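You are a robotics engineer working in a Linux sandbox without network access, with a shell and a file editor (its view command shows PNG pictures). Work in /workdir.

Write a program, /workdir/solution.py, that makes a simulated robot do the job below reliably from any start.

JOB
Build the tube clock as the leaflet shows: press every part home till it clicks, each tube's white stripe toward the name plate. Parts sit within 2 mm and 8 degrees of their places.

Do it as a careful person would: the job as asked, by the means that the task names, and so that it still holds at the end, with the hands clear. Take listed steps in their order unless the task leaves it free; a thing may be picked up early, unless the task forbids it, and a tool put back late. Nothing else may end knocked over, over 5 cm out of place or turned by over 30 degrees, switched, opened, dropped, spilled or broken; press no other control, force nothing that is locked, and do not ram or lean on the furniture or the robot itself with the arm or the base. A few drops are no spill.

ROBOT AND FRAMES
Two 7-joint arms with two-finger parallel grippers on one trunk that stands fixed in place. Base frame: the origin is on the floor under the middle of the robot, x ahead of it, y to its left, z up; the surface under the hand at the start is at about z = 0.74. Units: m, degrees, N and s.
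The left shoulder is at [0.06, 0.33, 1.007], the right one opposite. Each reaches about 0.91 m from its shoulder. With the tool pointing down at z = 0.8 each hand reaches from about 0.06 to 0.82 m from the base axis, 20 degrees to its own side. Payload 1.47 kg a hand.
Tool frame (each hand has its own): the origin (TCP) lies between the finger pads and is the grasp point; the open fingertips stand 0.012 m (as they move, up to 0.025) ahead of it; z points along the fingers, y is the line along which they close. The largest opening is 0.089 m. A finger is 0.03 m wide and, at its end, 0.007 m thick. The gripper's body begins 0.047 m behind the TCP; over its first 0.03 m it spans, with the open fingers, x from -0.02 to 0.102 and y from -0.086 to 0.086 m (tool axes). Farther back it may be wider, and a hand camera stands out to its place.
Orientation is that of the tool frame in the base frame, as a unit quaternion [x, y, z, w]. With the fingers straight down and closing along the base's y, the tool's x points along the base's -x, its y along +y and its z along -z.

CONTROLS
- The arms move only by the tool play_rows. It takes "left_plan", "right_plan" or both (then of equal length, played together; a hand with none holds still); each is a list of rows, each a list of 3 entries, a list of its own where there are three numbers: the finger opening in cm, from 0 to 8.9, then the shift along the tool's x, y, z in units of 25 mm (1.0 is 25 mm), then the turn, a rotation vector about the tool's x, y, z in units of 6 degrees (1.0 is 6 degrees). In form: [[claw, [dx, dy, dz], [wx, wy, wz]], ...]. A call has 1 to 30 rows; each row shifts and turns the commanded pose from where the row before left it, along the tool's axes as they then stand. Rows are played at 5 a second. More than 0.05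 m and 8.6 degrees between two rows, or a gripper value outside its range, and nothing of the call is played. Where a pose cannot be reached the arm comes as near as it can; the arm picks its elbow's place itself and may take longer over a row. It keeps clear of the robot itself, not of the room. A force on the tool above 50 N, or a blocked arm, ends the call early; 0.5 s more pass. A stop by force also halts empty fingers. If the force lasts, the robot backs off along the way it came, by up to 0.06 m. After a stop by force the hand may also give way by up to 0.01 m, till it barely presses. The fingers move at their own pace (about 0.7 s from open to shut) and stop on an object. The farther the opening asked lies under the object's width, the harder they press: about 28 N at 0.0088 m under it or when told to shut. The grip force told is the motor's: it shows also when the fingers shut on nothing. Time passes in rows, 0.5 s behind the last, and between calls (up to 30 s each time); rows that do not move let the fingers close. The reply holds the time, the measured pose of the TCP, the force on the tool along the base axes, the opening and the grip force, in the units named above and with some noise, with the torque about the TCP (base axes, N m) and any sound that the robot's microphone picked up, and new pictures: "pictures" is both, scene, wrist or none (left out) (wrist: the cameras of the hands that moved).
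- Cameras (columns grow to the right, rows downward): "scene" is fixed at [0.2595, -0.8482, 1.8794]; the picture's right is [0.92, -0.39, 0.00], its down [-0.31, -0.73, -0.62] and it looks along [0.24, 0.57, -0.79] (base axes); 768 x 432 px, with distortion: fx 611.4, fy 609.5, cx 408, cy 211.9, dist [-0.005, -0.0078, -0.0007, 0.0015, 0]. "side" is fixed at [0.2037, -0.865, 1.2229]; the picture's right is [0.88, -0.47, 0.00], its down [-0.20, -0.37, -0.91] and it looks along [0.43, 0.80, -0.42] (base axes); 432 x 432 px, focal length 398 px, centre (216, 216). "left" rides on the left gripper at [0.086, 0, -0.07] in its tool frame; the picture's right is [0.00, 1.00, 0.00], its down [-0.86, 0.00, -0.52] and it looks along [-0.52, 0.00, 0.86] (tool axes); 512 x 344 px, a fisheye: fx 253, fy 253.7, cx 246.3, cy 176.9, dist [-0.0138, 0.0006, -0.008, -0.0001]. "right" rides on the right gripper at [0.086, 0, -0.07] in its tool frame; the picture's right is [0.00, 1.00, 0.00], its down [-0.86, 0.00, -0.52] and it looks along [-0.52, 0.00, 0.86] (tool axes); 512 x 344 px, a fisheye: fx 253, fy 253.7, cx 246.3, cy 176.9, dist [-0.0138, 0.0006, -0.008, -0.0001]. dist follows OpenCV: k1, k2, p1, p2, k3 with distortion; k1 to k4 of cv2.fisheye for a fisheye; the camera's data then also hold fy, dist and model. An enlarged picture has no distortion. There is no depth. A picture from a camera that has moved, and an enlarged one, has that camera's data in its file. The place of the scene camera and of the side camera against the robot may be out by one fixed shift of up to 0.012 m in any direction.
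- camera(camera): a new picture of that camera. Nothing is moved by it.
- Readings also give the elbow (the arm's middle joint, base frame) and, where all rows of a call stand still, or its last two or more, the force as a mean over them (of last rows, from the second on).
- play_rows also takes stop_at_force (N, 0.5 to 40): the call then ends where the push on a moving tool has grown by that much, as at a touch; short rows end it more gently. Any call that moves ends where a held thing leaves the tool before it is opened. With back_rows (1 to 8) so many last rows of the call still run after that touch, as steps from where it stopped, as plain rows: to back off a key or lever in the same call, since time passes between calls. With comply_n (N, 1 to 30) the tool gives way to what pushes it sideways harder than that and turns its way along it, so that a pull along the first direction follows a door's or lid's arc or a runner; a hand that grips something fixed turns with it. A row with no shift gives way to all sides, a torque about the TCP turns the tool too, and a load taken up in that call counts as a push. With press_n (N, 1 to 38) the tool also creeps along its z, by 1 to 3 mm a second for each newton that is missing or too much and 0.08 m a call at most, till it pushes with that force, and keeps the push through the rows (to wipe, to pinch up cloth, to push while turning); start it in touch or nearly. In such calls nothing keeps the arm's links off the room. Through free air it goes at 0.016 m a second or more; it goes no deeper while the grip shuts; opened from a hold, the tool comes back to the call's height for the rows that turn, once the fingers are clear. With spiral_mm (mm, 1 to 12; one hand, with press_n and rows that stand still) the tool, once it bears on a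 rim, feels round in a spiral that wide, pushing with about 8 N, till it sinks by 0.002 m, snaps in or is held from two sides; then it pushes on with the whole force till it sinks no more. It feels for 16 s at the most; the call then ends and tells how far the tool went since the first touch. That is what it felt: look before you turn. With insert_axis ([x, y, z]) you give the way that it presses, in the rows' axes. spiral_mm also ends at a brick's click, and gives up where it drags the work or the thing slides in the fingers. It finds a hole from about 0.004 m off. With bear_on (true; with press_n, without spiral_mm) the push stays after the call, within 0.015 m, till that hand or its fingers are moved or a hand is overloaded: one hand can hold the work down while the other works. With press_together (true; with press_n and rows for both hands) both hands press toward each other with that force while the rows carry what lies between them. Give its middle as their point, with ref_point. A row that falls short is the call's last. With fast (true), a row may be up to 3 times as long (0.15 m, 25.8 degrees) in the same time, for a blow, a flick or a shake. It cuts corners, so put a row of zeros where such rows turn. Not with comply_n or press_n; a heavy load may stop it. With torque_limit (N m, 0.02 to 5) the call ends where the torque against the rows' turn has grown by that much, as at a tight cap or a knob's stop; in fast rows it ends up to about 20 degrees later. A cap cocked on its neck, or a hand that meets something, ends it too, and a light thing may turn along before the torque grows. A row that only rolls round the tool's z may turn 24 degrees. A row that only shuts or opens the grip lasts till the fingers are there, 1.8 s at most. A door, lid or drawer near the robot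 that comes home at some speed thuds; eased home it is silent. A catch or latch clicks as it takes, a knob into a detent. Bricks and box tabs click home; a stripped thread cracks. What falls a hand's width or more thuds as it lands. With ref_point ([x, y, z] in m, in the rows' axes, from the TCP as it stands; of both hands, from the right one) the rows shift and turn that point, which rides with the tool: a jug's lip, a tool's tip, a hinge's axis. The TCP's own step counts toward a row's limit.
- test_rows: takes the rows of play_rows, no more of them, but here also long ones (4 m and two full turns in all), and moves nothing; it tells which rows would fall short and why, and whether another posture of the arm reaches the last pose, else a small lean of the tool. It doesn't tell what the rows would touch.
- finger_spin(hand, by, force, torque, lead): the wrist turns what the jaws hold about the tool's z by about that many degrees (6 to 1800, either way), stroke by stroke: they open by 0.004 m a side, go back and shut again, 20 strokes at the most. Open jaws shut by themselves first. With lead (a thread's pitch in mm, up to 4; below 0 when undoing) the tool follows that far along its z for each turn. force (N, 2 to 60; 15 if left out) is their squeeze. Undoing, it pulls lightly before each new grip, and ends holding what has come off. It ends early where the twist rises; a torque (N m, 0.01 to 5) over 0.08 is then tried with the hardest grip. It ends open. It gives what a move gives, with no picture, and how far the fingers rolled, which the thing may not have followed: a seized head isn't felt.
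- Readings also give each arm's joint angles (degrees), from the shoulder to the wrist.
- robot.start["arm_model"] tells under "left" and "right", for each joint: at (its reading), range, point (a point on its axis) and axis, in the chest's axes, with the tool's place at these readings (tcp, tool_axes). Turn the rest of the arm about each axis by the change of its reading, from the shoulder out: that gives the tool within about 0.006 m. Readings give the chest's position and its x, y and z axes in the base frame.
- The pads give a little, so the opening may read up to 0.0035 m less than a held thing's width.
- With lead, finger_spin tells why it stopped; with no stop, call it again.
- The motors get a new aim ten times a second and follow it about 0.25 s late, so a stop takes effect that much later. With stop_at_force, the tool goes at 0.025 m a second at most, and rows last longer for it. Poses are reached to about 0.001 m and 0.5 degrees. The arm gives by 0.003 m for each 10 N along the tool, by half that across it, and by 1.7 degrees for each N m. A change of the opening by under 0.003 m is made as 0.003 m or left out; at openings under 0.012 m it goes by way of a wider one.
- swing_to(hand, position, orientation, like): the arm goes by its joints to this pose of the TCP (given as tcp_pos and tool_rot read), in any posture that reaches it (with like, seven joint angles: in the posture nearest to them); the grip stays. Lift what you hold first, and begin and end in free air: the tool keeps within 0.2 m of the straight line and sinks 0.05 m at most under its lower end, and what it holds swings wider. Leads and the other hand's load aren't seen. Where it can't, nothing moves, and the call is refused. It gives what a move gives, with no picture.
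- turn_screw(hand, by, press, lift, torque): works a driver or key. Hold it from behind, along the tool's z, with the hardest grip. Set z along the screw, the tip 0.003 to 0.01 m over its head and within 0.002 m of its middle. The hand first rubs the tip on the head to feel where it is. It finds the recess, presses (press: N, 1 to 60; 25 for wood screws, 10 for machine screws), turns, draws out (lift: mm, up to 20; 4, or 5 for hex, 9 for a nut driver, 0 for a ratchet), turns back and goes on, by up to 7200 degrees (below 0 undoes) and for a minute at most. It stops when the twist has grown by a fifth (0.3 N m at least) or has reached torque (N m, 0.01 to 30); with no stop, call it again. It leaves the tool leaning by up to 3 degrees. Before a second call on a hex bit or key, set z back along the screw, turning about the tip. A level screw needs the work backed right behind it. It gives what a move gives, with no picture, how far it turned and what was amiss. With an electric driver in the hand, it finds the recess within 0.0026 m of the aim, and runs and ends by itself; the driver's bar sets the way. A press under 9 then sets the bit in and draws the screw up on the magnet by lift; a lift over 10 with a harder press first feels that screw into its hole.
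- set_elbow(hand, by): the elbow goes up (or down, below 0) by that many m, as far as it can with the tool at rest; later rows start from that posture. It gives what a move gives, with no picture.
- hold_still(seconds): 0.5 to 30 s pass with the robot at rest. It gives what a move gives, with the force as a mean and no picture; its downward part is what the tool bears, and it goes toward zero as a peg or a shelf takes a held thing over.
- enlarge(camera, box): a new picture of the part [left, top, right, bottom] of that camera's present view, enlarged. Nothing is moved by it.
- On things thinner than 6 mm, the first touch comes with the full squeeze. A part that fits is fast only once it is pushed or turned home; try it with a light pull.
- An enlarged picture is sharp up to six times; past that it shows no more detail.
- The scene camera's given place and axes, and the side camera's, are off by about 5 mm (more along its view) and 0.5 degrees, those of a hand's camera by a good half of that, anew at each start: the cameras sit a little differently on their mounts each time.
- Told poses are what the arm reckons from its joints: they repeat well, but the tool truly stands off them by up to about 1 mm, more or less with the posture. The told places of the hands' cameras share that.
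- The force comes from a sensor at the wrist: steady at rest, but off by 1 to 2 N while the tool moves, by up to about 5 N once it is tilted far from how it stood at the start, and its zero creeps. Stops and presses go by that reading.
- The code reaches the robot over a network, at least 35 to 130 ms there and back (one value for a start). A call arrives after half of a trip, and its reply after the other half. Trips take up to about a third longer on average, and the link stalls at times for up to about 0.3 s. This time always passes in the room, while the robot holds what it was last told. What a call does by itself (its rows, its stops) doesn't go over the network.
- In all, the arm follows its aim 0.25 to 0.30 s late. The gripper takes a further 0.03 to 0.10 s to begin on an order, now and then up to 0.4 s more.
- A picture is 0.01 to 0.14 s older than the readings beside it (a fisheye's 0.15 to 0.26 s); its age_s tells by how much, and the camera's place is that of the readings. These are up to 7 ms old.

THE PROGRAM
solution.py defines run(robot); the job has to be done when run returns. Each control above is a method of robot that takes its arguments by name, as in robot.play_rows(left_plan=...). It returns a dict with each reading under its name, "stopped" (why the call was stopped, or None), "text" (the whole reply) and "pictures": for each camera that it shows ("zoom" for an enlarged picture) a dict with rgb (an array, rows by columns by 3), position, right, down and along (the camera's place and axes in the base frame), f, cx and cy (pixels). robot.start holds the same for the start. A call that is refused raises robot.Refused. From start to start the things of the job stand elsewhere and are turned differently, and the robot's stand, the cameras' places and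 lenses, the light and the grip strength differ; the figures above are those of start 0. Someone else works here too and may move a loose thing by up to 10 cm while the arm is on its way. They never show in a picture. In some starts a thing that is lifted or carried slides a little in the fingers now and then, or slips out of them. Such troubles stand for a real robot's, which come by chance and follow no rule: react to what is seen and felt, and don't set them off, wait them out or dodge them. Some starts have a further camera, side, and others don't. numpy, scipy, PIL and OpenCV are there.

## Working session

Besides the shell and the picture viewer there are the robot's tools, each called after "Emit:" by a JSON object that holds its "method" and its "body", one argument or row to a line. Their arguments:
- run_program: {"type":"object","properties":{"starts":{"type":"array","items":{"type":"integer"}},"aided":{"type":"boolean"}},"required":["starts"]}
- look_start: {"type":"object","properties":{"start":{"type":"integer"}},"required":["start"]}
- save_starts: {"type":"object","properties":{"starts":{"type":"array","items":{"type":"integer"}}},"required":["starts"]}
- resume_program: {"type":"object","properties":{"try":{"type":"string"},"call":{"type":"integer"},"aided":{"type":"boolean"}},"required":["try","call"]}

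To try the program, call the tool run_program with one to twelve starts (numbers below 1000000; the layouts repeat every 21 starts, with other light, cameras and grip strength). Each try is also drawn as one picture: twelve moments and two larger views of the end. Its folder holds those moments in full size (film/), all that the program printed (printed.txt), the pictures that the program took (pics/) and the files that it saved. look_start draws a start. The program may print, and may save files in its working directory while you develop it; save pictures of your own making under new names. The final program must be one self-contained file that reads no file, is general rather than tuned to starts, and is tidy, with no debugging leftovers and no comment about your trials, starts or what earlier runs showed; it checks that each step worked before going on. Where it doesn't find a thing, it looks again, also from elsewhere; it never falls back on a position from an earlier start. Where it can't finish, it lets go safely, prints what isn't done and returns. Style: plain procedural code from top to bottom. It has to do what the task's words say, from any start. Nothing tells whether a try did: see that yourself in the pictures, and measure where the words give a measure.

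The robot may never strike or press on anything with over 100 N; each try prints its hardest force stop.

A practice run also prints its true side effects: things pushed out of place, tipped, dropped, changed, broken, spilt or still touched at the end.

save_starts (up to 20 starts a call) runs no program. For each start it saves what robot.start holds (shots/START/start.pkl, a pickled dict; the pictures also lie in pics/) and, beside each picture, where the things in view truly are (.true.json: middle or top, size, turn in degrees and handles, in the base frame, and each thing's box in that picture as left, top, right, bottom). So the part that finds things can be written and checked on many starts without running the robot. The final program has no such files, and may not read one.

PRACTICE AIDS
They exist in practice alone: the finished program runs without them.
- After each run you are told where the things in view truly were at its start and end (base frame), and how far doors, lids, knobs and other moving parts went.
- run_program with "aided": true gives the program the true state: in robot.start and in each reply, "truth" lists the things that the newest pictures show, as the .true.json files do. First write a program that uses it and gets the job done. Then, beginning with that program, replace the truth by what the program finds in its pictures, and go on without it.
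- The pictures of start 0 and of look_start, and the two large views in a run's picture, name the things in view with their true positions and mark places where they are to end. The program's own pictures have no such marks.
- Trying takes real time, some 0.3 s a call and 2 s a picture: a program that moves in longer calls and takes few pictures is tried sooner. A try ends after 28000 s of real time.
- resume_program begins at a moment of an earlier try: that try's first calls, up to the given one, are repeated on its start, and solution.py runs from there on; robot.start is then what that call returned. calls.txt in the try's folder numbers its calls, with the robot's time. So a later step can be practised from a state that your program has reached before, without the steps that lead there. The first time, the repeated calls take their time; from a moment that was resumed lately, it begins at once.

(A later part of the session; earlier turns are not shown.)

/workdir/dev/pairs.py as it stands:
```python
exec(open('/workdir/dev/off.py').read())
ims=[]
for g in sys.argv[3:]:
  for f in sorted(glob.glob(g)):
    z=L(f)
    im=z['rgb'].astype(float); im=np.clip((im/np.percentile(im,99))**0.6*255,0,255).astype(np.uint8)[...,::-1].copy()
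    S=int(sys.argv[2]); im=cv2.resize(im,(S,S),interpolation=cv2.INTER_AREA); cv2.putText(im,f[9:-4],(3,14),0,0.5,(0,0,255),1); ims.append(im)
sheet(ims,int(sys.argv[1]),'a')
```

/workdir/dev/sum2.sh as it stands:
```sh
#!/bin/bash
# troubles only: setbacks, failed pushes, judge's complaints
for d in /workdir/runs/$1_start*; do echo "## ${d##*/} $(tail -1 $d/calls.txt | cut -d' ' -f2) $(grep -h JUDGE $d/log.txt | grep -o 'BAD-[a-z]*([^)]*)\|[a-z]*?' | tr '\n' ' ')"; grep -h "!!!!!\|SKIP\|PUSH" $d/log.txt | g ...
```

Emit:
{"method": "run_program", "body": {
  "starts": [51,48,43,56,58,59,61,63,64,65,66,67],
  "aided": true
}}

```text
start 51: the program ran to its end; ended at 1084 s after 678 calls; force stops 0; side effects: none; picture: runs/030_start51/film.png
truly, at the start (base frame, m): clock plinth middle [0.517, 0.03, 0.76], turned 157.0 degrees; logic module middle [0.64, 0.455, 0.748], turned -3.0 degrees; timer module middle [0.714, 0.514, 0.748], turned -159.0 degrees; power module middle [0.506, 0.176, 0.75], turned 13.0 degrees; buzzer module middle [0.579, 0.472, 0.749], turned 11.0 degrees; smoked hood middle [0.456, -0.188, 0.753], turned 1.0 degrees; brass knob middle [0.695, 0.134, 0.748], turned -56.0 degrees; brass knob middle [0.794, -0.243, 0.748], turned -126.0 degrees; dot lamp middle [0.674, 0.238, 0.762], turned 21.0 degrees; dot lamp middle [0.727, -0.001, 0.762], turned -179.0 degrees; glow tube middle [0.55, 0.559, 0.771], turned -175.0 degrees; glow tube middle [0.626, 0.34, 0.771], turned 102.0 degrees; glow tube middle [0.609, 0.213, 0.771], turned 48.0 degrees; glow tube middle [0.77, -0.036, 0.771], turned 164.0 degrees; glow tube middle [0.569, -0.113, 0.771], turned 127.0 degrees; glow tube middle [0.654, -0.242, 0.771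], turned 10.0 degrees
truly, at the end (base frame, m): clock plinth middle [0.516, 0.03, 0.76], turned 158.0 degrees; logic module middle [0.556, -0.014, 0.772], turned 158.0 degrees; timer module middle [0.515, 0.003, 0.772], turned 158.0 degrees; power module middle [0.478, 0.018, 0.773], turned 157.0 degrees; buzzer module middle [0.445, 0.032, 0.772], turned 158.0 degrees; smoked hood middle [0.506, 0.006, 0.777], turned -23.0 degrees; brass knob middle [0.606, -0.035, 0.777], turned -86.0 degrees; brass knob middle [0.406, 0.048, 0.777], turned -6.0 degrees; dot lamp middle [0.487, 0.072, 0.786], turned -158.0 degrees; dot lamp middle [0.566, 0.039, 0.786], turned -82.0 degrees; glow tube middle [0.54, 0.05, 0.795], turned 159.0 degrees; glow tube middle [0.62, 0.017, 0.795], turned 157.0 degrees; glow tube middle [0.592, 0.028, 0.795], turned 155.0 degrees; glow tube middle [0.512, 0.061, 0.795], turned 157.0 degrees; glow tube middle [0.461, 0.082, 0.795], turned 157.0 degrees; glow tube middle [0.433, 0.094, 0.795], turned 157.0 degrees
Setback: the fingers did not get the hood
The clock is built.

start 48: the program ran to its end; ended at 1201 s after 748 calls; force stops 0; side effects: none; picture: runs/030_start48/film.png
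truly, at the start (base frame, m): clock plinth middle [0.547, 0.084, 0.76], turned -81.0 degrees; logic module middle [0.714, 0.057, 0.748], turned 57.0 degrees; timer module middle [0.41, 0.168, 0.748], turned -139.0 degrees; power module middle [0.632, 0.551, 0.75], turned 4.0 degrees; buzzer module middle [0.519, 0.315, 0.749], turned -142.0 degrees; smoked hood middle [0.517, -0.201, 0.753], turned -152.0 degrees; brass knob middle [0.708, -0.005, 0.748], turned 97.0 degrees; brass knob middle [0.807, -0.226, 0.748], turned -85.0 degrees; dot lamp middle [0.41, 0.285, 0.762], turned -70.0 degrees; dot lamp middle [0.679, 0.137, 0.762], turned -170.0 degrees; glow tube middle [0.805, 0.329, 0.771], turned -59.0 degrees; glow tube middle [0.629, 0.481, 0.771], turned 1.0 degrees; glow tube middle [0.756, 0.225, 0.771], turned 104.0 degrees; glow tube middle [0.485, -0.095, 0.771], turned -92.0 degrees; glow tube middle [0.763, -0.199, 0.771], turned 44.0 degrees; glow tube middle [0.682, -0.075, 0.771], turned 76.0 degrees
truly, at the end (base frame, m): clock plinth middle [0.546, 0.084, 0.76], turned -81.0 degrees; logic module middle [0.563, 0.141, 0.772], turned -81.0 degrees; timer module middle [0.57, 0.098, 0.772], turned -81.0 degrees; power module middle [0.576, 0.058, 0.773], turned -81.0 degrees; buzzer module middle [0.582, 0.023, 0.772], turned -81.0 degrees; smoked hood middle [0.571, 0.088, 0.777], turned -81.0 degrees; brass knob middle [0.554, 0.195, 0.777], turned -123.0 degrees; brass knob middle [0.588, -0.019, 0.777], turned -136.0 degrees; dot lamp middle [0.526, 0.037, 0.786], turned -113.0 degrees; dot lamp middle [0.512, 0.122, 0.786], turned 114.0 degrees; glow tube middle [0.535, -0.02, 0.795], turned -81.0 degrees; glow tube middle [0.53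, 0.01, 0.795], turned -81.0 degrees; glow tube middle [0.503, 0.179, 0.795], turned -81.0 degrees; glow tube middle [0.521, 0.065, 0.795], turned -81.0 degrees; glow tube middle [0.508, 0.15, 0.795], turned -82.0 degrees; glow tube middle [0.517, 0.095, 0.795], turned -81.0 degrees
Setback: the fingers did not get the buzzer
The clock is built.

start 43: the program ran to its end; ended at 1047 s after 670 calls; force stops 0; side effects: none; picture: runs/030_start43/film.png
truly, at the start (base frame, m): clock plinth middle [0.589, 0.07, 0.76], turned -90.0 degrees; logic module middle [0.433, 0.082, 0.748], turned -71.0 degrees; timer module middle [0.733, 0.32, 0.748], turned 169.0 degrees; power module middle [0.457, 0.366, 0.75], turned -165.0 degrees; buzzer module middle [0.714, 0.003, 0.749], turned -158.0 degrees; smoked hood middle [0.441, -0.257, 0.753], turned 139.0 degrees; brass knob middle [0.556, -0.101, 0.748], turned 19.0 degrees; brass knob middle [0.693, 0.152, 0.748], turned -120.0 degrees; dot lamp middle [0.59, 0.362, 0.762], turned -50.0 degrees; dot lamp middle [0.716, 0.045, 0.762], turned -144.0 degrees; glow tube middle [0.519, 0.54, 0.771], turned -16.0 degrees; glow tube middle [0.595, 0.458, 0.771], turned -106.0 degrees; glow tube middle [0.513, 0.607, 0.771], turned 57.0 degrees; glow tube middle [0.69, -0.071, 0.771], turned 138.0 degrees; glow tube middle [0.577, -0.255, 0.771], turned 72.0 degrees; glow tube middle [0.456, 0.007, 0.771], turned 159.0 degrees
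truly, at the end (base frame, m): clock plinth middle [0.588, 0.07, 0.76], turned -90.0 degrees; logic module middle [0.614, 0.124, 0.772], turned -90.0 degrees; timer module middle [0.614, 0.08, 0.772], turned -90.0 degrees; power module middle [0.614, 0.04, 0.773], turned -90.0 degrees; buzzer module middle [0.615, 0.004, 0.772], turned -89.0 degrees; smoked hood middle [0.614, 0.07, 0.777], turned -90.0 degrees; brass knob middle [0.615, -0.038, 0.777], turned 34.0 degrees; brass knob middle [0.614, 0.178, 0.777], turned -99.0 degrees; dot lamp middle [0.562, 0.027, 0.786], turned -132.0 degrees; dot lamp middle [0.561, 0.113, 0.786], turned 97.0 degrees; glow tube middle [0.562, -0.001, 0.795], turned -90.0 degrees; glow tube middle [0.561, 0.171, 0.795], turned -90.0 degrees; glow tube middle [0.562, -0.031, 0.795], turned -90.0 degrees; glow tube middle [0.561, 0.141, 0.795], turned -88.0 degrees; glow tube middle [0.561, 0.055, 0.795], turned -89.0 degrees; glow tube middle [0.561, 0.085, 0.795], turned -91.0 degrees
Setback: the right arm was held up: it fell short
The clock is built.

start 56: the program ran to its end; ended at 974 s after 640 calls; force stops 0; side effects: none; picture: runs/030_start56/film.png
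truly, at the start (base frame, m): clock plinth middle [0.458, -0.03, 0.76], turned 177.0 degrees; logic module middle [0.566, 0.361, 0.748], turned 164.0 degrees; timer module middle [0.804, 0.257, 0.748], turned -97.0 degrees; power module middle [0.531, 0.118, 0.75], turned -168.0 degrees; buzzer module middle [0.571, 0.275, 0.749], turned 174.0 degrees; smoked hood middle [0.553, -0.253, 0.753], turned -92.0 degrees; brass knob middle [0.644, 0.034, 0.748], turned 5.0 degrees; brass knob middle [0.465, -0.347, 0.748], turned 131.0 degrees; dot lamp middle [0.621, 0.388, 0.762], turned -50.0 degrees; dot lamp middle [0.775, -0.099, 0.762], turned -135.0 degrees; glow tube middle [0.67, 0.367, 0.771], turned 31.0 degrees; glow tube middle [0.741, 0.166, 0.771], turned 148.0 degrees; glow tube middle [0.618, 0.076, 0.771], turned -80.0 degrees; glow tube middle [0.727, -0.411, 0.771], turned -19.0 degrees; glow tube middle [0.553, -0.409, 0.771], turned 98.0 degrees; glow tube middle [0.385, -0.192, 0.771], turned -13.0 degrees
truly, at the end (base frame, m): clock plinth middle [0.456, -0.032, 0.76], turned 177.0 degrees; logic module middle [0.509, -0.061, 0.772], turned 177.0 degrees; timer module middle [0.465, -0.058, 0.772], turned 177.0 degrees; power module middle [0.425, -0.056, 0.773], turned 177.0 degrees; buzzer module middle [0.389, -0.054, 0.772], turned 177.0 degrees; smoked hood middle [0.455, -0.058, 0.777], turned -3.0 degrees; brass knob middle [0.563, -0.064, 0.777], turned 12.0 degrees; brass knob middle [0.347, -0.052, 0.777], turned 61.0 degrees; dot lamp middle [0.415, -0.003, 0.786], turned 74.0 degrees; dot lamp middle [0.501, -0.007, 0.786], turned -36.0 degrees; glow tube middle [0.473, -0.006, 0.795], turned 176.0 degrees; glow tube middle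 [0.443, -0.004, 0.795], turned 177.0 degrees; glow tube middle [0.387, -0.001, 0.795], turned 177.0 degrees; glow tube middle [0.559, -0.01, 0.795], turned 177.0 degrees; glow tube middle [0.529, -0.009, 0.795], turned 177.0 degrees; glow tube middle [0.357, 0.001, 0.795], turned 176.0 degrees
The clock is built.

start 58: the program ran to its end; ended at 1087 s after 676 calls; force stops 0; side effects: none; picture: runs/030_start58/film.png
truly, at the start (base frame, m): clock plinth middle [0.476, -0.107, 0.76], turned 74.0 degrees; logic module middle [0.788, 0.249, 0.748], turned -28.0 degrees; timer module middle [0.424, 0.225, 0.748], turned -88.0 degrees; power module middle [0.645, 0.027, 0.75], turned 158.0 degrees; buzzer module middle [0.398, 0.097, 0.749], turned -10.0 degrees; smoked hood middle [0.578, -0.381, 0.753], turned -91.0 degrees; brass knob middle [0.647, -0.048, 0.748], turned -143.0 degrees; brass knob middle [0.395, -0.28, 0.748], turned 177.0 degrees; dot lamp middle [0.558, 0.059, 0.762], turned 9.0 degrees; dot lamp middle [0.499, -0.469, 0.762], turned -165.0 degrees; glow tube middle [0.592, 0.317, 0.771], turned -115.0 degrees; glow tube middle [0.617, -0.099, 0.771], turned -143.0 degrees; glow tube middle [0.736, -0.135, 0.771], turned -119.0 degrees; glow tube middle [0.775, -0.412, 0.771], turned 56.0 degrees; glow tube middle [0.634, -0.572, 0.771], turned 19.0 degrees; glow tube middle [0.831, -0.318, 0.771], turned 142.0 degrees
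truly, at the end (base frame, m): clock plinth middle [0.473, -0.108, 0.76], turned 73.0 degrees; logic module middle [0.432, -0.152, 0.772], turned 73.0 degrees; timer module middle [0.445, -0.11, 0.772], turned 73.0 degrees; power module middle [0.457, -0.071, 0.773], turned 73.0 degrees; buzzer module middle [0.467, -0.037, 0.772], turned 73.0 degrees; smoked hood middle [0.448, -0.1, 0.777], turned 73.0 degrees; brass knob middle [0.417, -0.204, 0.777], turned -129.0 degrees; brass knob middle [0.479, 0.003, 0.777], turned 60.0 degrees; dot lamp middle [0.486, -0.157, 0.786], turned 121.0 degrees; dot lamp middle [0.511, -0.074, 0.786], turned -91.0 degrees; glow tube middle [0.519, -0.048, 0.795], turned 73.0 degrees; glow tube middle [0.528, -0.019, 0.795], turned 73.0 degrees; glow tube middle [0.503, -0.101, 0.795], turned 73.0 degrees; glow tube middle [0.469, -0.212, 0.795], turned 73.0 degrees; glow tube middle [0.478, -0.184, 0.795], turned 73.0 degrees; glow tube middle [0.494, -0.13, 0.795], turned 72.0 degrees
The clock is built.

start 59: the program ran to its end; ended at 1533 s after 942 calls; force stops 0; side effects: none; picture: runs/030_start59/film.png
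truly, at the start (base frame, m): clock plinth middle [0.589, -0.08, 0.76], turned -90.0 degrees; logic module middle [0.435, 0.318, 0.748], turned 125.0 degrees; timer module middle [0.864, 0.172, 0.748], turned 39.0 degrees; power module middle [0.549, 0.16, 0.75], turned -176.0 degrees; buzzer module middle [0.517, 0.099, 0.749], turned 23.0 degrees; smoked hood middle [0.47, -0.411, 0.753], turned 13.0 degrees; brass knob middle [0.432, -0.179, 0.748], turned 14.0 degrees; brass knob middle [0.694, -0.206, 0.748], turned -146.0 degrees; dot lamp middle [0.763, 0.184, 0.762], turned -61.0 degrees; dot lamp middle [0.778, -0.008, 0.762], turned -178.0 degrees; glow tube middle [0.688, 0.056, 0.771], turned 12.0 degrees; glow tube middle [0.663, 0.325, 0.771], turned 12.0 degrees; glow tube middle [0.566, 0.358, 0.771], turned -136.0 degrees; glow tube middle [0.6, -0.402, 0.771], turned -120.0 degrees; glow tube middle [0.48, -0.106, 0.771], turned -8.0 degrees; glow tube middle [0.5, -0.196, 0.771], turned 107.0 degrees
truly, at the end (base frame, m): clock plinth middle [0.58, -0.083, 0.76], turned -88.0 degrees; logic module middle [0.604, -0.028, 0.772], turned -89.0 degrees; timer module middle [0.605, -0.072, 0.772], turned -88.0 degrees; power module middle [0.607, -0.112, 0.773], turned -88.0 degrees; buzzer module middle [0.608, -0.148, 0.772], turned -88.0 degrees; smoked hood middle [0.606, -0.082, 0.777], turned -88.0 degrees; brass knob middle [0.603, 0.026, 0.777], turned 68.0 degrees; brass knob middle [0.609, -0.19, 0.777], turned -75.0 degrees; dot lamp middle [0.552, -0.041, 0.786], turned 142.0 degrees; dot lamp middle [0.554, -0.126, 0.786], turned -37.0 degrees; glow tube middle [0.551, -0.013, 0.795], turned -88.0 degrees; glow tube middle [0.555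, -0.154, 0.795], turned -88.0 degrees; glow tube middle [0.556, -0.184, 0.795], turned -88.0 degrees; glow tube middle [0.552, -0.069, 0.795], turned -88.0 degrees; glow tube middle [0.55, 0.017, 0.795], turned -90.0 degrees; glow tube middle [0.553, -0.098, 0.795], turned -88.0 degrees
Setback: the logic slipped
Setback: the logic has slid too far in the fingers to be pressed
Setback: the hood did not click in
Setback: the right arm was held up: it fell short
The clock is built.

start 61: the program ran to its end; ended at 1240 s after 785 calls; force stops 0; side effects: none; picture: runs/030_start61/film.png
truly, at the start (base frame, m): clock plinth middle [0.562, -0.102, 0.76], turned 85.0 degrees; logic module middle [0.769, 0.232, 0.748], turned -67.0 degrees; timer module middle [0.447, 0.231, 0.748], turned -155.0 degrees; power module middle [0.444, 0.09, 0.75], turned -110.0 degrees; buzzer module middle [0.603, 0.209, 0.749], turned -129.0 degrees; smoked hood middle [0.743, -0.224, 0.753], turned -86.0 degrees; brass knob middle [0.424, -0.229, 0.748], turned 145.0 degrees; brass knob middle [0.788, -0.345, 0.748], turned 128.0 degrees; dot lamp middle [0.743, 0.055, 0.762], turned 101.0 degrees; dot lamp middle [0.512, -0.321, 0.762], turned -40.0 degrees; glow tube middle [0.606, 0.259, 0.771], turned -120.0 degrees; glow tube middle [0.662, -0.147, 0.771], turned 75.0 degrees; glow tube middle [0.705, 0.034, 0.771], turned 127.0 degrees; glow tube middle [0.493, -0.484, 0.771], turned -100.0 degrees; glow tube middle [0.493, -0.272, 0.771], turned -112.0 degrees; glow tube middle [0.901, -0.343, 0.771], turned 31.0 degrees
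truly, at the end (base frame, m): clock plinth middle [0.56, -0.102, 0.76], turned 85.0 degrees; logic module middle [0.53, -0.154, 0.772], turned 85.0 degrees; timer module middle [0.534, -0.11, 0.772], turned 85.0 degrees; power module middle [0.537, -0.07, 0.773], turned 85.0 degrees; buzzer module middle [0.54, -0.034, 0.772], turned 85.0 degrees; smoked hood middle [0.535, -0.1, 0.777], turned 85.0 degrees; brass knob middle [0.525, -0.208, 0.777], turned 29.0 degrees; brass knob middle [0.544, 0.008, 0.777], turned -145.0 degrees; dot lamp middle [0.584, -0.147, 0.786], turned 57.0 degrees; dot lamp middle [0.591, -0.062, 0.786], turned 95.0 degrees; glow tube middle [0.586, -0.12, 0.795], turned 85.0 degrees; glow tube middle [0.581, -0.175, 0.795], turned 85.0 degrees; glow tube middle [0.579, -0.205, 0.795], turned 85.0 degrees; glow tube middle [0.594, -0.034, 0.795], turned 85.0 degrees; glow tube middle [0.596, -0.004, 0.795], turned 84.0 degrees; glow tube middle [0.589, -0.09, 0.795], turned 84.0 degrees
Setback: the power slipped
The clock is built.

start 63: the program ran to its end; ended at 1000 s after 609 calls; force stops 0; side effects: none; picture: runs/030_start63/film.png
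truly, at the start (base frame, m): clock plinth middle [0.509, -0.105, 0.76], turned 171.0 degrees; logic module middle [0.586, 0.33, 0.748], turned 147.0 degrees; timer module middle [0.495, 0.333, 0.748], turned -121.0 degrees; power module middle [0.576, 0.217, 0.75], turned 42.0 degrees; buzzer module middle [0.646, 0.057, 0.749], turned -125.0 degrees; smoked hood middle [0.537, -0.404, 0.753], turned 123.0 degrees; brass knob middle [0.805, 0.215, 0.748], turned 93.0 degrees; brass knob middle [0.577, 0.026, 0.748], turned -66.0 degrees; dot lamp middle [0.751, 0.018, 0.762], turned 46.0 degrees; dot lamp middle [0.695, -0.495, 0.762], turned 112.0 degrees; glow tube middle [0.747, 0.193, 0.771], turned 167.0 degrees; glow tube middle [0.6, 0.157, 0.771], turned 21.0 degrees; glow tube middle [0.724, -0.157, 0.771], turned 3.0 degrees; glow tube middle [0.777, -0.327, 0.771], turned -5.0 degrees; glow tube middle [0.748, -0.27, 0.771], turned -137.0 degrees; glow tube middle [0.602, -0.228, 0.771], turned 122.0 degrees
truly, at the end (base frame, m): clock plinth middle [0.508, -0.106, 0.76], turned 171.0 degrees; logic module middle [0.557, -0.139, 0.772], turned 172.0 degrees; timer module middle [0.514, -0.133, 0.772], turned 172.0 degrees; power module middle [0.474, -0.127, 0.773], turned 171.0 degrees; buzzer module middle [0.439, -0.122, 0.772], turned 172.0 degrees; smoked hood middle [0.504, -0.131, 0.777], turned 172.0 degrees; brass knob middle [0.611, -0.147, 0.777], turned 93.0 degrees; brass knob middle [0.397, -0.115, 0.777], turned -68.0 degrees; dot lamp middle [0.554, -0.085, 0.786], turned 94.0 degrees; dot lamp middle [0.469, -0.073, 0.786], turned -71.0 degrees; glow tube middle [0.612, -0.094, 0.795], turned 173.0 degrees; glow tube middle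 [0.497, -0.077, 0.795], turned 171.0 degrees; glow tube middle [0.582, -0.09, 0.795], turned 172.0 degrees; glow tube middle [0.441, -0.069, 0.795], turned 170.0 degrees; glow tube middle [0.526, -0.081, 0.795], turned 171.0 degrees; glow tube middle [0.412, -0.064, 0.795], turned 172.0 degrees
The clock is built.

start 64: the program ran to its end; ended at 938 s after 634 calls; force stops 0; side effects: none; picture: runs/030_start64/film.png
truly, at the start (base frame, m): clock plinth middle [0.589, 0.07, 0.76], turned -90.0 degrees; logic module middle [0.433, 0.082, 0.748], turned -71.0 degrees; timer module middle [0.733, 0.32, 0.748], turned 169.0 degrees; power module middle [0.457, 0.366, 0.75], turned -165.0 degrees; buzzer module middle [0.714, 0.003, 0.749], turned -158.0 degrees; smoked hood middle [0.441, -0.257, 0.753], turned 139.0 degrees; brass knob middle [0.556, -0.101, 0.748], turned 19.0 degrees; brass knob middle [0.693, 0.152, 0.748], turned -120.0 degrees; dot lamp middle [0.59, 0.362, 0.762], turned -50.0 degrees; dot lamp middle [0.716, 0.045, 0.762], turned -144.0 degrees; glow tube middle [0.519, 0.54, 0.771], turned -16.0 degrees; glow tube middle [0.595, 0.458, 0.771], turned -106.0 degrees; glow tube middle [0.513, 0.607, 0.771], turned 57.0 degrees; glow tube middle [0.69, -0.071, 0.771], turned 138.0 degrees; glow tube middle [0.577, -0.255, 0.771], turned 72.0 degrees; glow tube middle [0.456, 0.007, 0.771], turned 159.0 degrees
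truly, at the end (base frame, m): clock plinth middle [0.588, 0.07, 0.76], turned -90.0 degrees; logic module middle [0.614, 0.124, 0.772], turned -90.0 degrees; timer module middle [0.614, 0.08, 0.772], turned -90.0 degrees; power module middle [0.614, 0.04, 0.773], turned -90.0 degrees; buzzer module middle [0.614, 0.004, 0.772], turned -89.0 degrees; smoked hood middle [0.614, 0.07, 0.777], turned 90.0 degrees; brass knob middle [0.615, -0.038, 0.777], turned 29.0 degrees; brass knob middle [0.614, 0.178, 0.777], turned -41.0 degrees; dot lamp middle [0.561, 0.027, 0.786], turned -146.0 degrees; dot lamp middle [0.561, 0.113, 0.786], turned 70.0 degrees; glow tube middle [0.561, 0.085, 0.795], turned -90.0 degrees; glow tube middle [0.561, 0.171, 0.795], turned -90.0 degrees; glow tube middle [0.562, -0.031, 0.795], turned -91.0 degrees; glow tube middle [0.561, 0.055, 0.795], turned -87.0 degrees; glow tube middle [0.562, -0.001, 0.795], turned -88.0 degrees; glow tube middle [0.561, 0.141, 0.795], turned -91.0 degrees
The clock is built.

start 65: the program ran to its end; ended at 1184 s after 744 calls; force stops 0; side effects: none; picture: runs/030_start65/film.png
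truly, at the start (base frame, m): clock plinth middle [0.589, 0.02, 0.76], turned -90.0 degrees; logic module middle [0.74, 0.01, 0.748], turned -53.0 degrees; timer module middle [0.698, 0.17, 0.748], turned -158.0 degrees; power module middle [0.791, 0.119, 0.75], turned -92.0 degrees; buzzer module middle [0.748, 0.231, 0.749], turned -156.0 degrees; smoked hood middle [0.485, -0.424, 0.753], turned -164.0 degrees; brass knob middle [0.617, 0.222, 0.748], turned 59.0 degrees; brass knob middle [0.747, 0.159, 0.748], turned 86.0 degrees; dot lamp middle [0.453, 0.217, 0.762], turned -75.0 degrees; dot lamp middle [0.698, -0.081, 0.762], turned 13.0 degrees; glow tube middle [0.635, 0.43, 0.771], turned 142.0 degrees; glow tube middle [0.715, 0.097, 0.771], turned -167.0 degrees; glow tube middle [0.473, -0.015, 0.771], turned -140.0 degrees; glow tube middle [0.76, -0.263, 0.771], turned -102.0 degrees; glow tube middle [0.741, -0.142, 0.771], turned -52.0 degrees; glow tube middle [0.579, -0.18, 0.771], turned 101.0 degrees
truly, at the end (base frame, m): clock plinth middle [0.588, 0.02, 0.76], turned -90.0 degrees; logic module middle [0.614, 0.074, 0.772], turned -90.0 degrees; timer module middle [0.614, 0.03, 0.772], turned -90.0 degrees; power module middle [0.614, -0.01, 0.773], turned -90.0 degrees; buzzer module middle [0.614, -0.046, 0.772], turned -90.0 degrees; smoked hood middle [0.614, 0.02, 0.777], turned 90.0 degrees; brass knob middle [0.614, 0.128, 0.777], turned 153.0 degrees; brass knob middle [0.614, -0.088, 0.777], turned -21.0 degrees; dot lamp middle [0.561, -0.023, 0.786], turned 140.0 degrees; dot lamp middle [0.561, 0.063, 0.786], turned -64.0 degrees; glow tube middle [0.561, 0.121, 0.795], turned -90.0 degrees; glow tube middle [0.561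, 0.091, 0.795], turned -90.0 degrees; glow tube middle [0.561, 0.035, 0.795], turned -90.0 degrees; glow tube middle [0.561, -0.081, 0.795], turned -91.0 degrees; glow tube middle [0.561, -0.051, 0.795], turned -88.0 degrees; glow tube middle [0.561, 0.005, 0.795], turned -89.0 degrees
Setback: the fingers did not get the buzzer
The clock is built.

start 66: the program ran to its end; ended at 924 s after 601 calls; force stops 0; side effects: none; picture: runs/030_start66/film.png
truly, at the start (base frame, m): clock plinth middle [0.464, 0.061, 0.76], turned -125.0 degrees; logic module middle [0.623, 0.422, 0.748], turned 106.0 degrees; timer module middle [0.474, 0.383, 0.748], turned 118.0 degrees; power module middle [0.443, 0.269, 0.75], turned -169.0 degrees; buzzer module middle [0.488, 0.329, 0.749], turned -84.0 degrees; smoked hood middle [0.505, -0.244, 0.753], turned 151.0 degrees; brass knob middle [0.801, 0.314, 0.748], turned -5.0 degrees; brass knob middle [0.663, -0.11, 0.748], turned 58.0 degrees; dot lamp middle [0.722, -0.016, 0.762], turned 143.0 degrees; dot lamp middle [0.6, -0.338, 0.762], turned -160.0 degrees; glow tube middle [0.673, 0.145, 0.771], turned -161.0 degrees; glow tube middle [0.735, 0.295, 0.771], turned -27.0 degrees; glow tube middle [0.59, 0.287, 0.771], turned -48.0 degrees; glow tube middle [0.65, 0.03, 0.771], turned 125.0 degrees; glow tube middle [0.656, -0.025, 0.771], turned 108.0 degrees; glow tube middle [0.77, -0.253, 0.771], turned 24.0 degrees
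truly, at the end (base frame, m): clock plinth middle [0.461, 0.06, 0.76], turned -125.0 degrees; logic module middle [0.513, 0.09, 0.772], turned -125.0 degrees; timer module middle [0.489, 0.054, 0.772], turned -124.0 degrees; power module middle [0.466, 0.021, 0.773], turned -125.0 degrees; buzzer module middle [0.445, -0.009, 0.772], turned -124.0 degrees; smoked hood middle [0.483, 0.046, 0.777], turned 55.0 degrees; brass knob middle [0.422, -0.043, 0.777], turned -100.0 degrees; brass knob middle [0.544, 0.135, 0.777], turned 67.0 degrees; dot lamp middle [0.464, 0.111, 0.786], turned -124.0 degrees; dot lamp middle [0.415, 0.04, 0.786], turned 82.0 degrees; glow tube middle [0.479, 0.134, 0.795], turned -124.0 degrees; glow tube middle [0.448, 0.088, 0.795], turned -125.0 degrees; glow tube middle [0.382, -0.007, 0.795], turned -122.0 degrees; glow tube middle [0.496, 0.159, 0.795], turned -124.0 degrees; glow tube middle [0.399, 0.017, 0.795], turned -126.0 degrees; glow tube middle [0.431, 0.063, 0.795], turned -125.0 degrees
The clock is built.

start 67: the program ran to its end; ended at 1100 s after 693 calls; force stops 0; side effects: none; picture: runs/030_start67/film.png
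truly, at the start (base frame, m): clock plinth middle [0.586, -0.039, 0.76], turned -88.0 degrees; logic module middle [0.792, 0.238, 0.748], turned -89.0 degrees; timer module middle [0.579, 0.181, 0.748], turned -141.0 degrees; power module middle [0.688, -0.025, 0.75], turned 130.0 degrees; buzzer module middle [0.438, 0.154, 0.749], turned -39.0 degrees; smoked hood middle [0.555, -0.412, 0.753], turned -97.0 degrees; brass knob middle [0.716, -0.146, 0.748], turned -140.0 degrees; brass knob middle [0.443, 0.045, 0.748], turned -39.0 degrees; dot lamp middle [0.716, 0.054, 0.762], turned -85.0 degrees; dot lamp middle [0.674, -0.092, 0.762], turned 72.0 degrees; glow tube middle [0.506, 0.309, 0.771], turned 10.0 degrees; glow tube middle [0.454, 0.343, 0.771], turned 65.0 degrees; glow tube middle [0.615, 0.25, 0.771], turned -151.0 degrees; glow tube middle [0.739, 0.012, 0.771], turned 32.0 degrees; glow tube middle [0.516, -0.213, 0.771], turned -110.0 degrees; glow tube middle [0.447, -0.101, 0.771], turned 106.0 degrees
truly, at the end (base frame, m): clock plinth middle [0.585, -0.04, 0.76], turned -88.0 degrees; logic module middle [0.609, 0.015, 0.772], turned -88.0 degrees; timer module middle [0.61, -0.029, 0.772], turned -87.0 degrees; power module middle [0.612, -0.069, 0.773], turned -88.0 degrees; buzzer module middle [0.613, -0.105, 0.772], turned -88.0 degrees; smoked hood middle [0.611, -0.039, 0.777], turned 92.0 degrees; brass knob middle [0.615, -0.147, 0.777], turned 130.0 degrees; brass knob middle [0.607, 0.069, 0.777], turned -120.0 degrees; dot lamp middle [0.559, -0.084, 0.786], turned -43.0 degrees; dot lamp middle [0.556, 0.002, 0.786], turned 85.0 degrees; glow tube middle [0.557, -0.026, 0.795], turned -88.0 degrees; glow tube middle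 [0.558, -0.056, 0.795], turned -88.0 degrees; glow tube middle [0.561, -0.142, 0.795], turned -88.0 degrees; glow tube middle [0.554, 0.06, 0.795], turned -89.0 degrees; glow tube middle [0.56, -0.112, 0.795], turned -88.0 degrees; glow tube middle [0.555, 0.03, 0.795], turned -88.0 degrees
The clock is built.
```

```bash
cd /workdir; dev/sum2.sh 030 200; cp -r src dev/src_030
```

```text
## 030_start43 1047.0 
 420.5 !!!!! Setback('the right arm was held up: it fell short')
## 030_start48 1201.1 
 218.3 !!!!! Setback('the fingers did not get the buzzer')
## 030_start51 1083.7 
 337.7 !!!!! Setback('the fingers did not get the hood')
## 030_start56 973.8 
## 030_start58 1086.6 
## 030_start59 1532.5 
 237.4 !!!!! Setback('the logic slipped')
 360.9 !!!!! Setback('the logic has slid too far in the fingers to be pressed')
 734.5 PUSH hood r 8:-0.7 20:-1.4 26:-1.5 w9:-1.6 32:-1.8 2:-1.4
 761.5 PUSH hood r 8:3.5 w9:2.1 20:1.9 26:1.7 w9:1.9 32:1.7 2:2.2
 785.6 PUSH hood r 8:-2.2 20:-5.6 26:-5.6 w9:-5.7 32:-6.1 2:-5.8
 789.2 !!!!! Setback('the hood did not click in')
 796.7 !!!!! in clear_hands Setback('the right arm was held up: it fell short')
## 030_start61 1239.7 
 287.6 !!!!! Setback('the power slipped')
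## 030_start63 999.7 
## 030_start64 938.0 
## 030_start65 1184.2 
 265.8 !!!!! Setback('the fingers did not get the buzzer')
## 030_start66 924.3 
## 030_start67 1100.0 
```

```bash
cd /workdir; awk '$1>=680&&$1<=940' runs/030_start59/log.txt | grep -v search | cut -c1-220; echo; awk '$1>=370&&$1<=425' runs/030_start43/log.txt | cut -c1-200; python3 dev/pairs.py 5 380 'runs/030_start59/*hood.pkl'; awk '$2>=785&&$2<=800' runs/030_start59/calls.txt | cut -c1-250;  awk '$2>=410&&$2<=424' runs/030_start43/calls.txt | cut -c1-250
```

```text
 682.9   PUSH power r  8:5.0(-0.3,-0.2) 16:-0.4(-0.2,-0.1)snap 2:-0.2(-0.2,-0.2)
 685.8 ===== hood 0.0
 693.1   ident 1.47 #73 [ 464.5  -412.82  740.  ] yaw 13 tilt 0
 693.1  PLAN hood right slant 0 w40 seat grasp [ 0.    0.   28.89] 0.2s
 699.5   match 1.50 #74 [ 466.5  -412.82  740.  ] yaw 13 tilt 0
 699.5   fit 0.72 #74 [ 0.14  0.33  0.   -0.    0.   -0.06] 
 699.5   fit 0.76 #74 [ 0.22  0.74  0.   -0.   -0.   -0.07] 
 708.0   picked gap 40.0 [ 0.23  0.   -0.29]
 715.3   fit 0.98 #76 [-0.3  -0.31 -0.    0.    0.    0.03] 
 718.6   hold hood #77 0.88 [ 0.  -0.  -1.3  0.   0.  -0.2]
 734.5   PUSH hood r  8:-0.7(-1.1,-0.3) 20:-1.4(-0.6,0.2) 26:-1.5(-0.6,0.2) w9:-1.6(-0.8,-1.5) 32:-1.8(-0.7,-1.6) 2:-1.4(-0.5,-2.4)
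 739.2   fit 0.24 #78 [ 1.   -1.25  0.    0.    0.    0.06] 
 739.2   fit 0.98 #78 [ 1.77  0.36 -0.   -0.    0.   -0.21] 
 742.6   hold hood #79 1.04 [ 0.   0.2 -1.  -0.   0.1 -0.3]
 761.5   PUSH hood r  8:3.5(0.8,-1.1) w9:2.1(0.8,-0.4) 20:1.9(0.7,-0.4) 26:1.7(0.5,-0.4) w9:1.9(1.4,-2.1) 32:1.7(1.3,-1.9) 2:2.2(2.9,-2.2)
 766.3   fit 0.98 #80 [-0.2  -1.55 -0.    0.    0.    0.77] 
 769.7   SLIDE hood #81 0.99 [ 0.   0.4 -9.  -0.   0.1 -0.6]
 773.0   stop stopped in row 4 (right hand): the force on the tool changed by as much as  None z 0.8084 gap 0.0400 [-1.1, 2.0, -0.5]
 785.6   PUSH hood r  8:-2.2(-1.2,-0.3) 20:-5.6(-1.0,-0.1) 26:-5.6(-1.0,-0.1) w9:-5.7(-0.8,-1.7) 32:-6.1(-0.9,-1.9) 2:-5.8(-0.4,-2.6)
 789.2 !!!!! Setback('the hood did not click in')
 796.7 !!!!! in clear_hands Setback('the right arm was held up: it fell short')
 802.6   SLIDE hood #82 1.66 [-0.   0.2 -4.2 -0.   0.  -0.4]
 807.1   stop stopped in row 7 (right hand): the force on the tool changed by as much as  None z 0.7723 gap 0.0400 [-0.7, 1.5, -0.3]
 872.5   fit 1.00 #93 [ 0.87 -3.9   0.12 -0.   -0.   -0.  ] 
 872.5   fit 1.00 #93 [ 0.9  -4.03 -0.08  0.   -0.    0.01] 
 872.5   fit 1.00 #93 [ 0.91 -3.93 -0.03  0.    0.   -0.03] 
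 872.5   fit 1.00 #93 [-0.02  0.03 -0.    0.    0.    0.04] [-0.01 -0.05 -0.02 -0.02  0.   -0.03]
 872.5   fit 0.99 #93 [ 0.   -0.   -0.    0.    0.    0.01] [-0.   -0.   -0.   -0.    0.   -0.01]
 895.6   fit 1.00 #96 [ 0.07  0.07  0.4  -0.    0.   -0.43] 
 895.6   fit 1.00 #96 [-0.06 -0.06  0.17  0.   -0.   -0.46] 
 895.6   fit 1.00 #96 [ 0.03  0.1  -0.4   0.    0.   -0.4 ] 
 895.6   fit 0.99 #96 [-0.14  0.21  0.    0.    0.    0.21] [-0.87 -0.55  0.1  -0.15  0.26 -0.13]
 895.6   fit 0.99 #96 [-0.04  0.04 -0.    0.    0.    0.12] [-0.13 -0.02 -0.   -0.01  0.05 -0.1 ]
 895.6 ===== hood 0.0
 917.1   ident 1.32 #97 [ 472.87 -409.9   740.  ] yaw 13 tilt 0
 926.4   ident 1.39 #98 [ 472.94 -410.38  740.  ] yaw 13 tilt 0
 926.4  PLAN hood right slant 0 w40 seat grasp [ 0.    0.   28.89] 0.2s
 938.1   match 1.58 #99 [ 472.94 -410.38  740.  ] yaw 13 tilt 0
 938.1   fit 0.92 #99 [-0.67 -0.36  0.   -0.   -0.    0.04] 
 938.1   fit 0.92 #99 [-0.67 -0.36  0.   -0.   -0.    0.04] 

 376.4   match 1.37 #40 [ 441.54 -257.3   740.  ] yaw 139 tilt 0
 376.4   fit 0.81 #40 [ 0.41  0.36  0.   -0.    0.   -0.14] 
 376.4   fit 0.81 #40 [ 0.41  0.36  0.   -0.    0.   -0.14] 
 385.1   picked gap 40.0 [-0.05  0.   -0.09]
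 401.8   fit 1.00 #42 [ 0.62 -0.25 -0.    0.   -0.    0.12] 
 405.9   hold hood #43 1.27 [ 0.  -0.1 -1.2  0.   0.1 -0.1]
 415.0   PUSH hood r  8:0.1(-0.7,0.4) 20:-1.1(-0.4,0.2)snap 2:-1.1(-0.4,0.2)
 419.3 ===== knob -0.108
 420.5 !!!!! Setback('the right arm was held up: it fell short')
457 785.6 s play_rows
458 787.0 s play_rows
459 788.1 s play_rows
460 789.2 s play_rows
461 790.0 s play_rows
462 796.7 s play_rows
463 797.5 s play_rows
464 798.8 s play_rows
256 410.8 s play_rows
257 412.7 s play_rows
258 415.0 s play_rows
259 417.4 s play_rows
260 419.3 s play_rows
261 420.5 s play_rows
262 422.2 s play_rows
263 423.0 s play_rows
```

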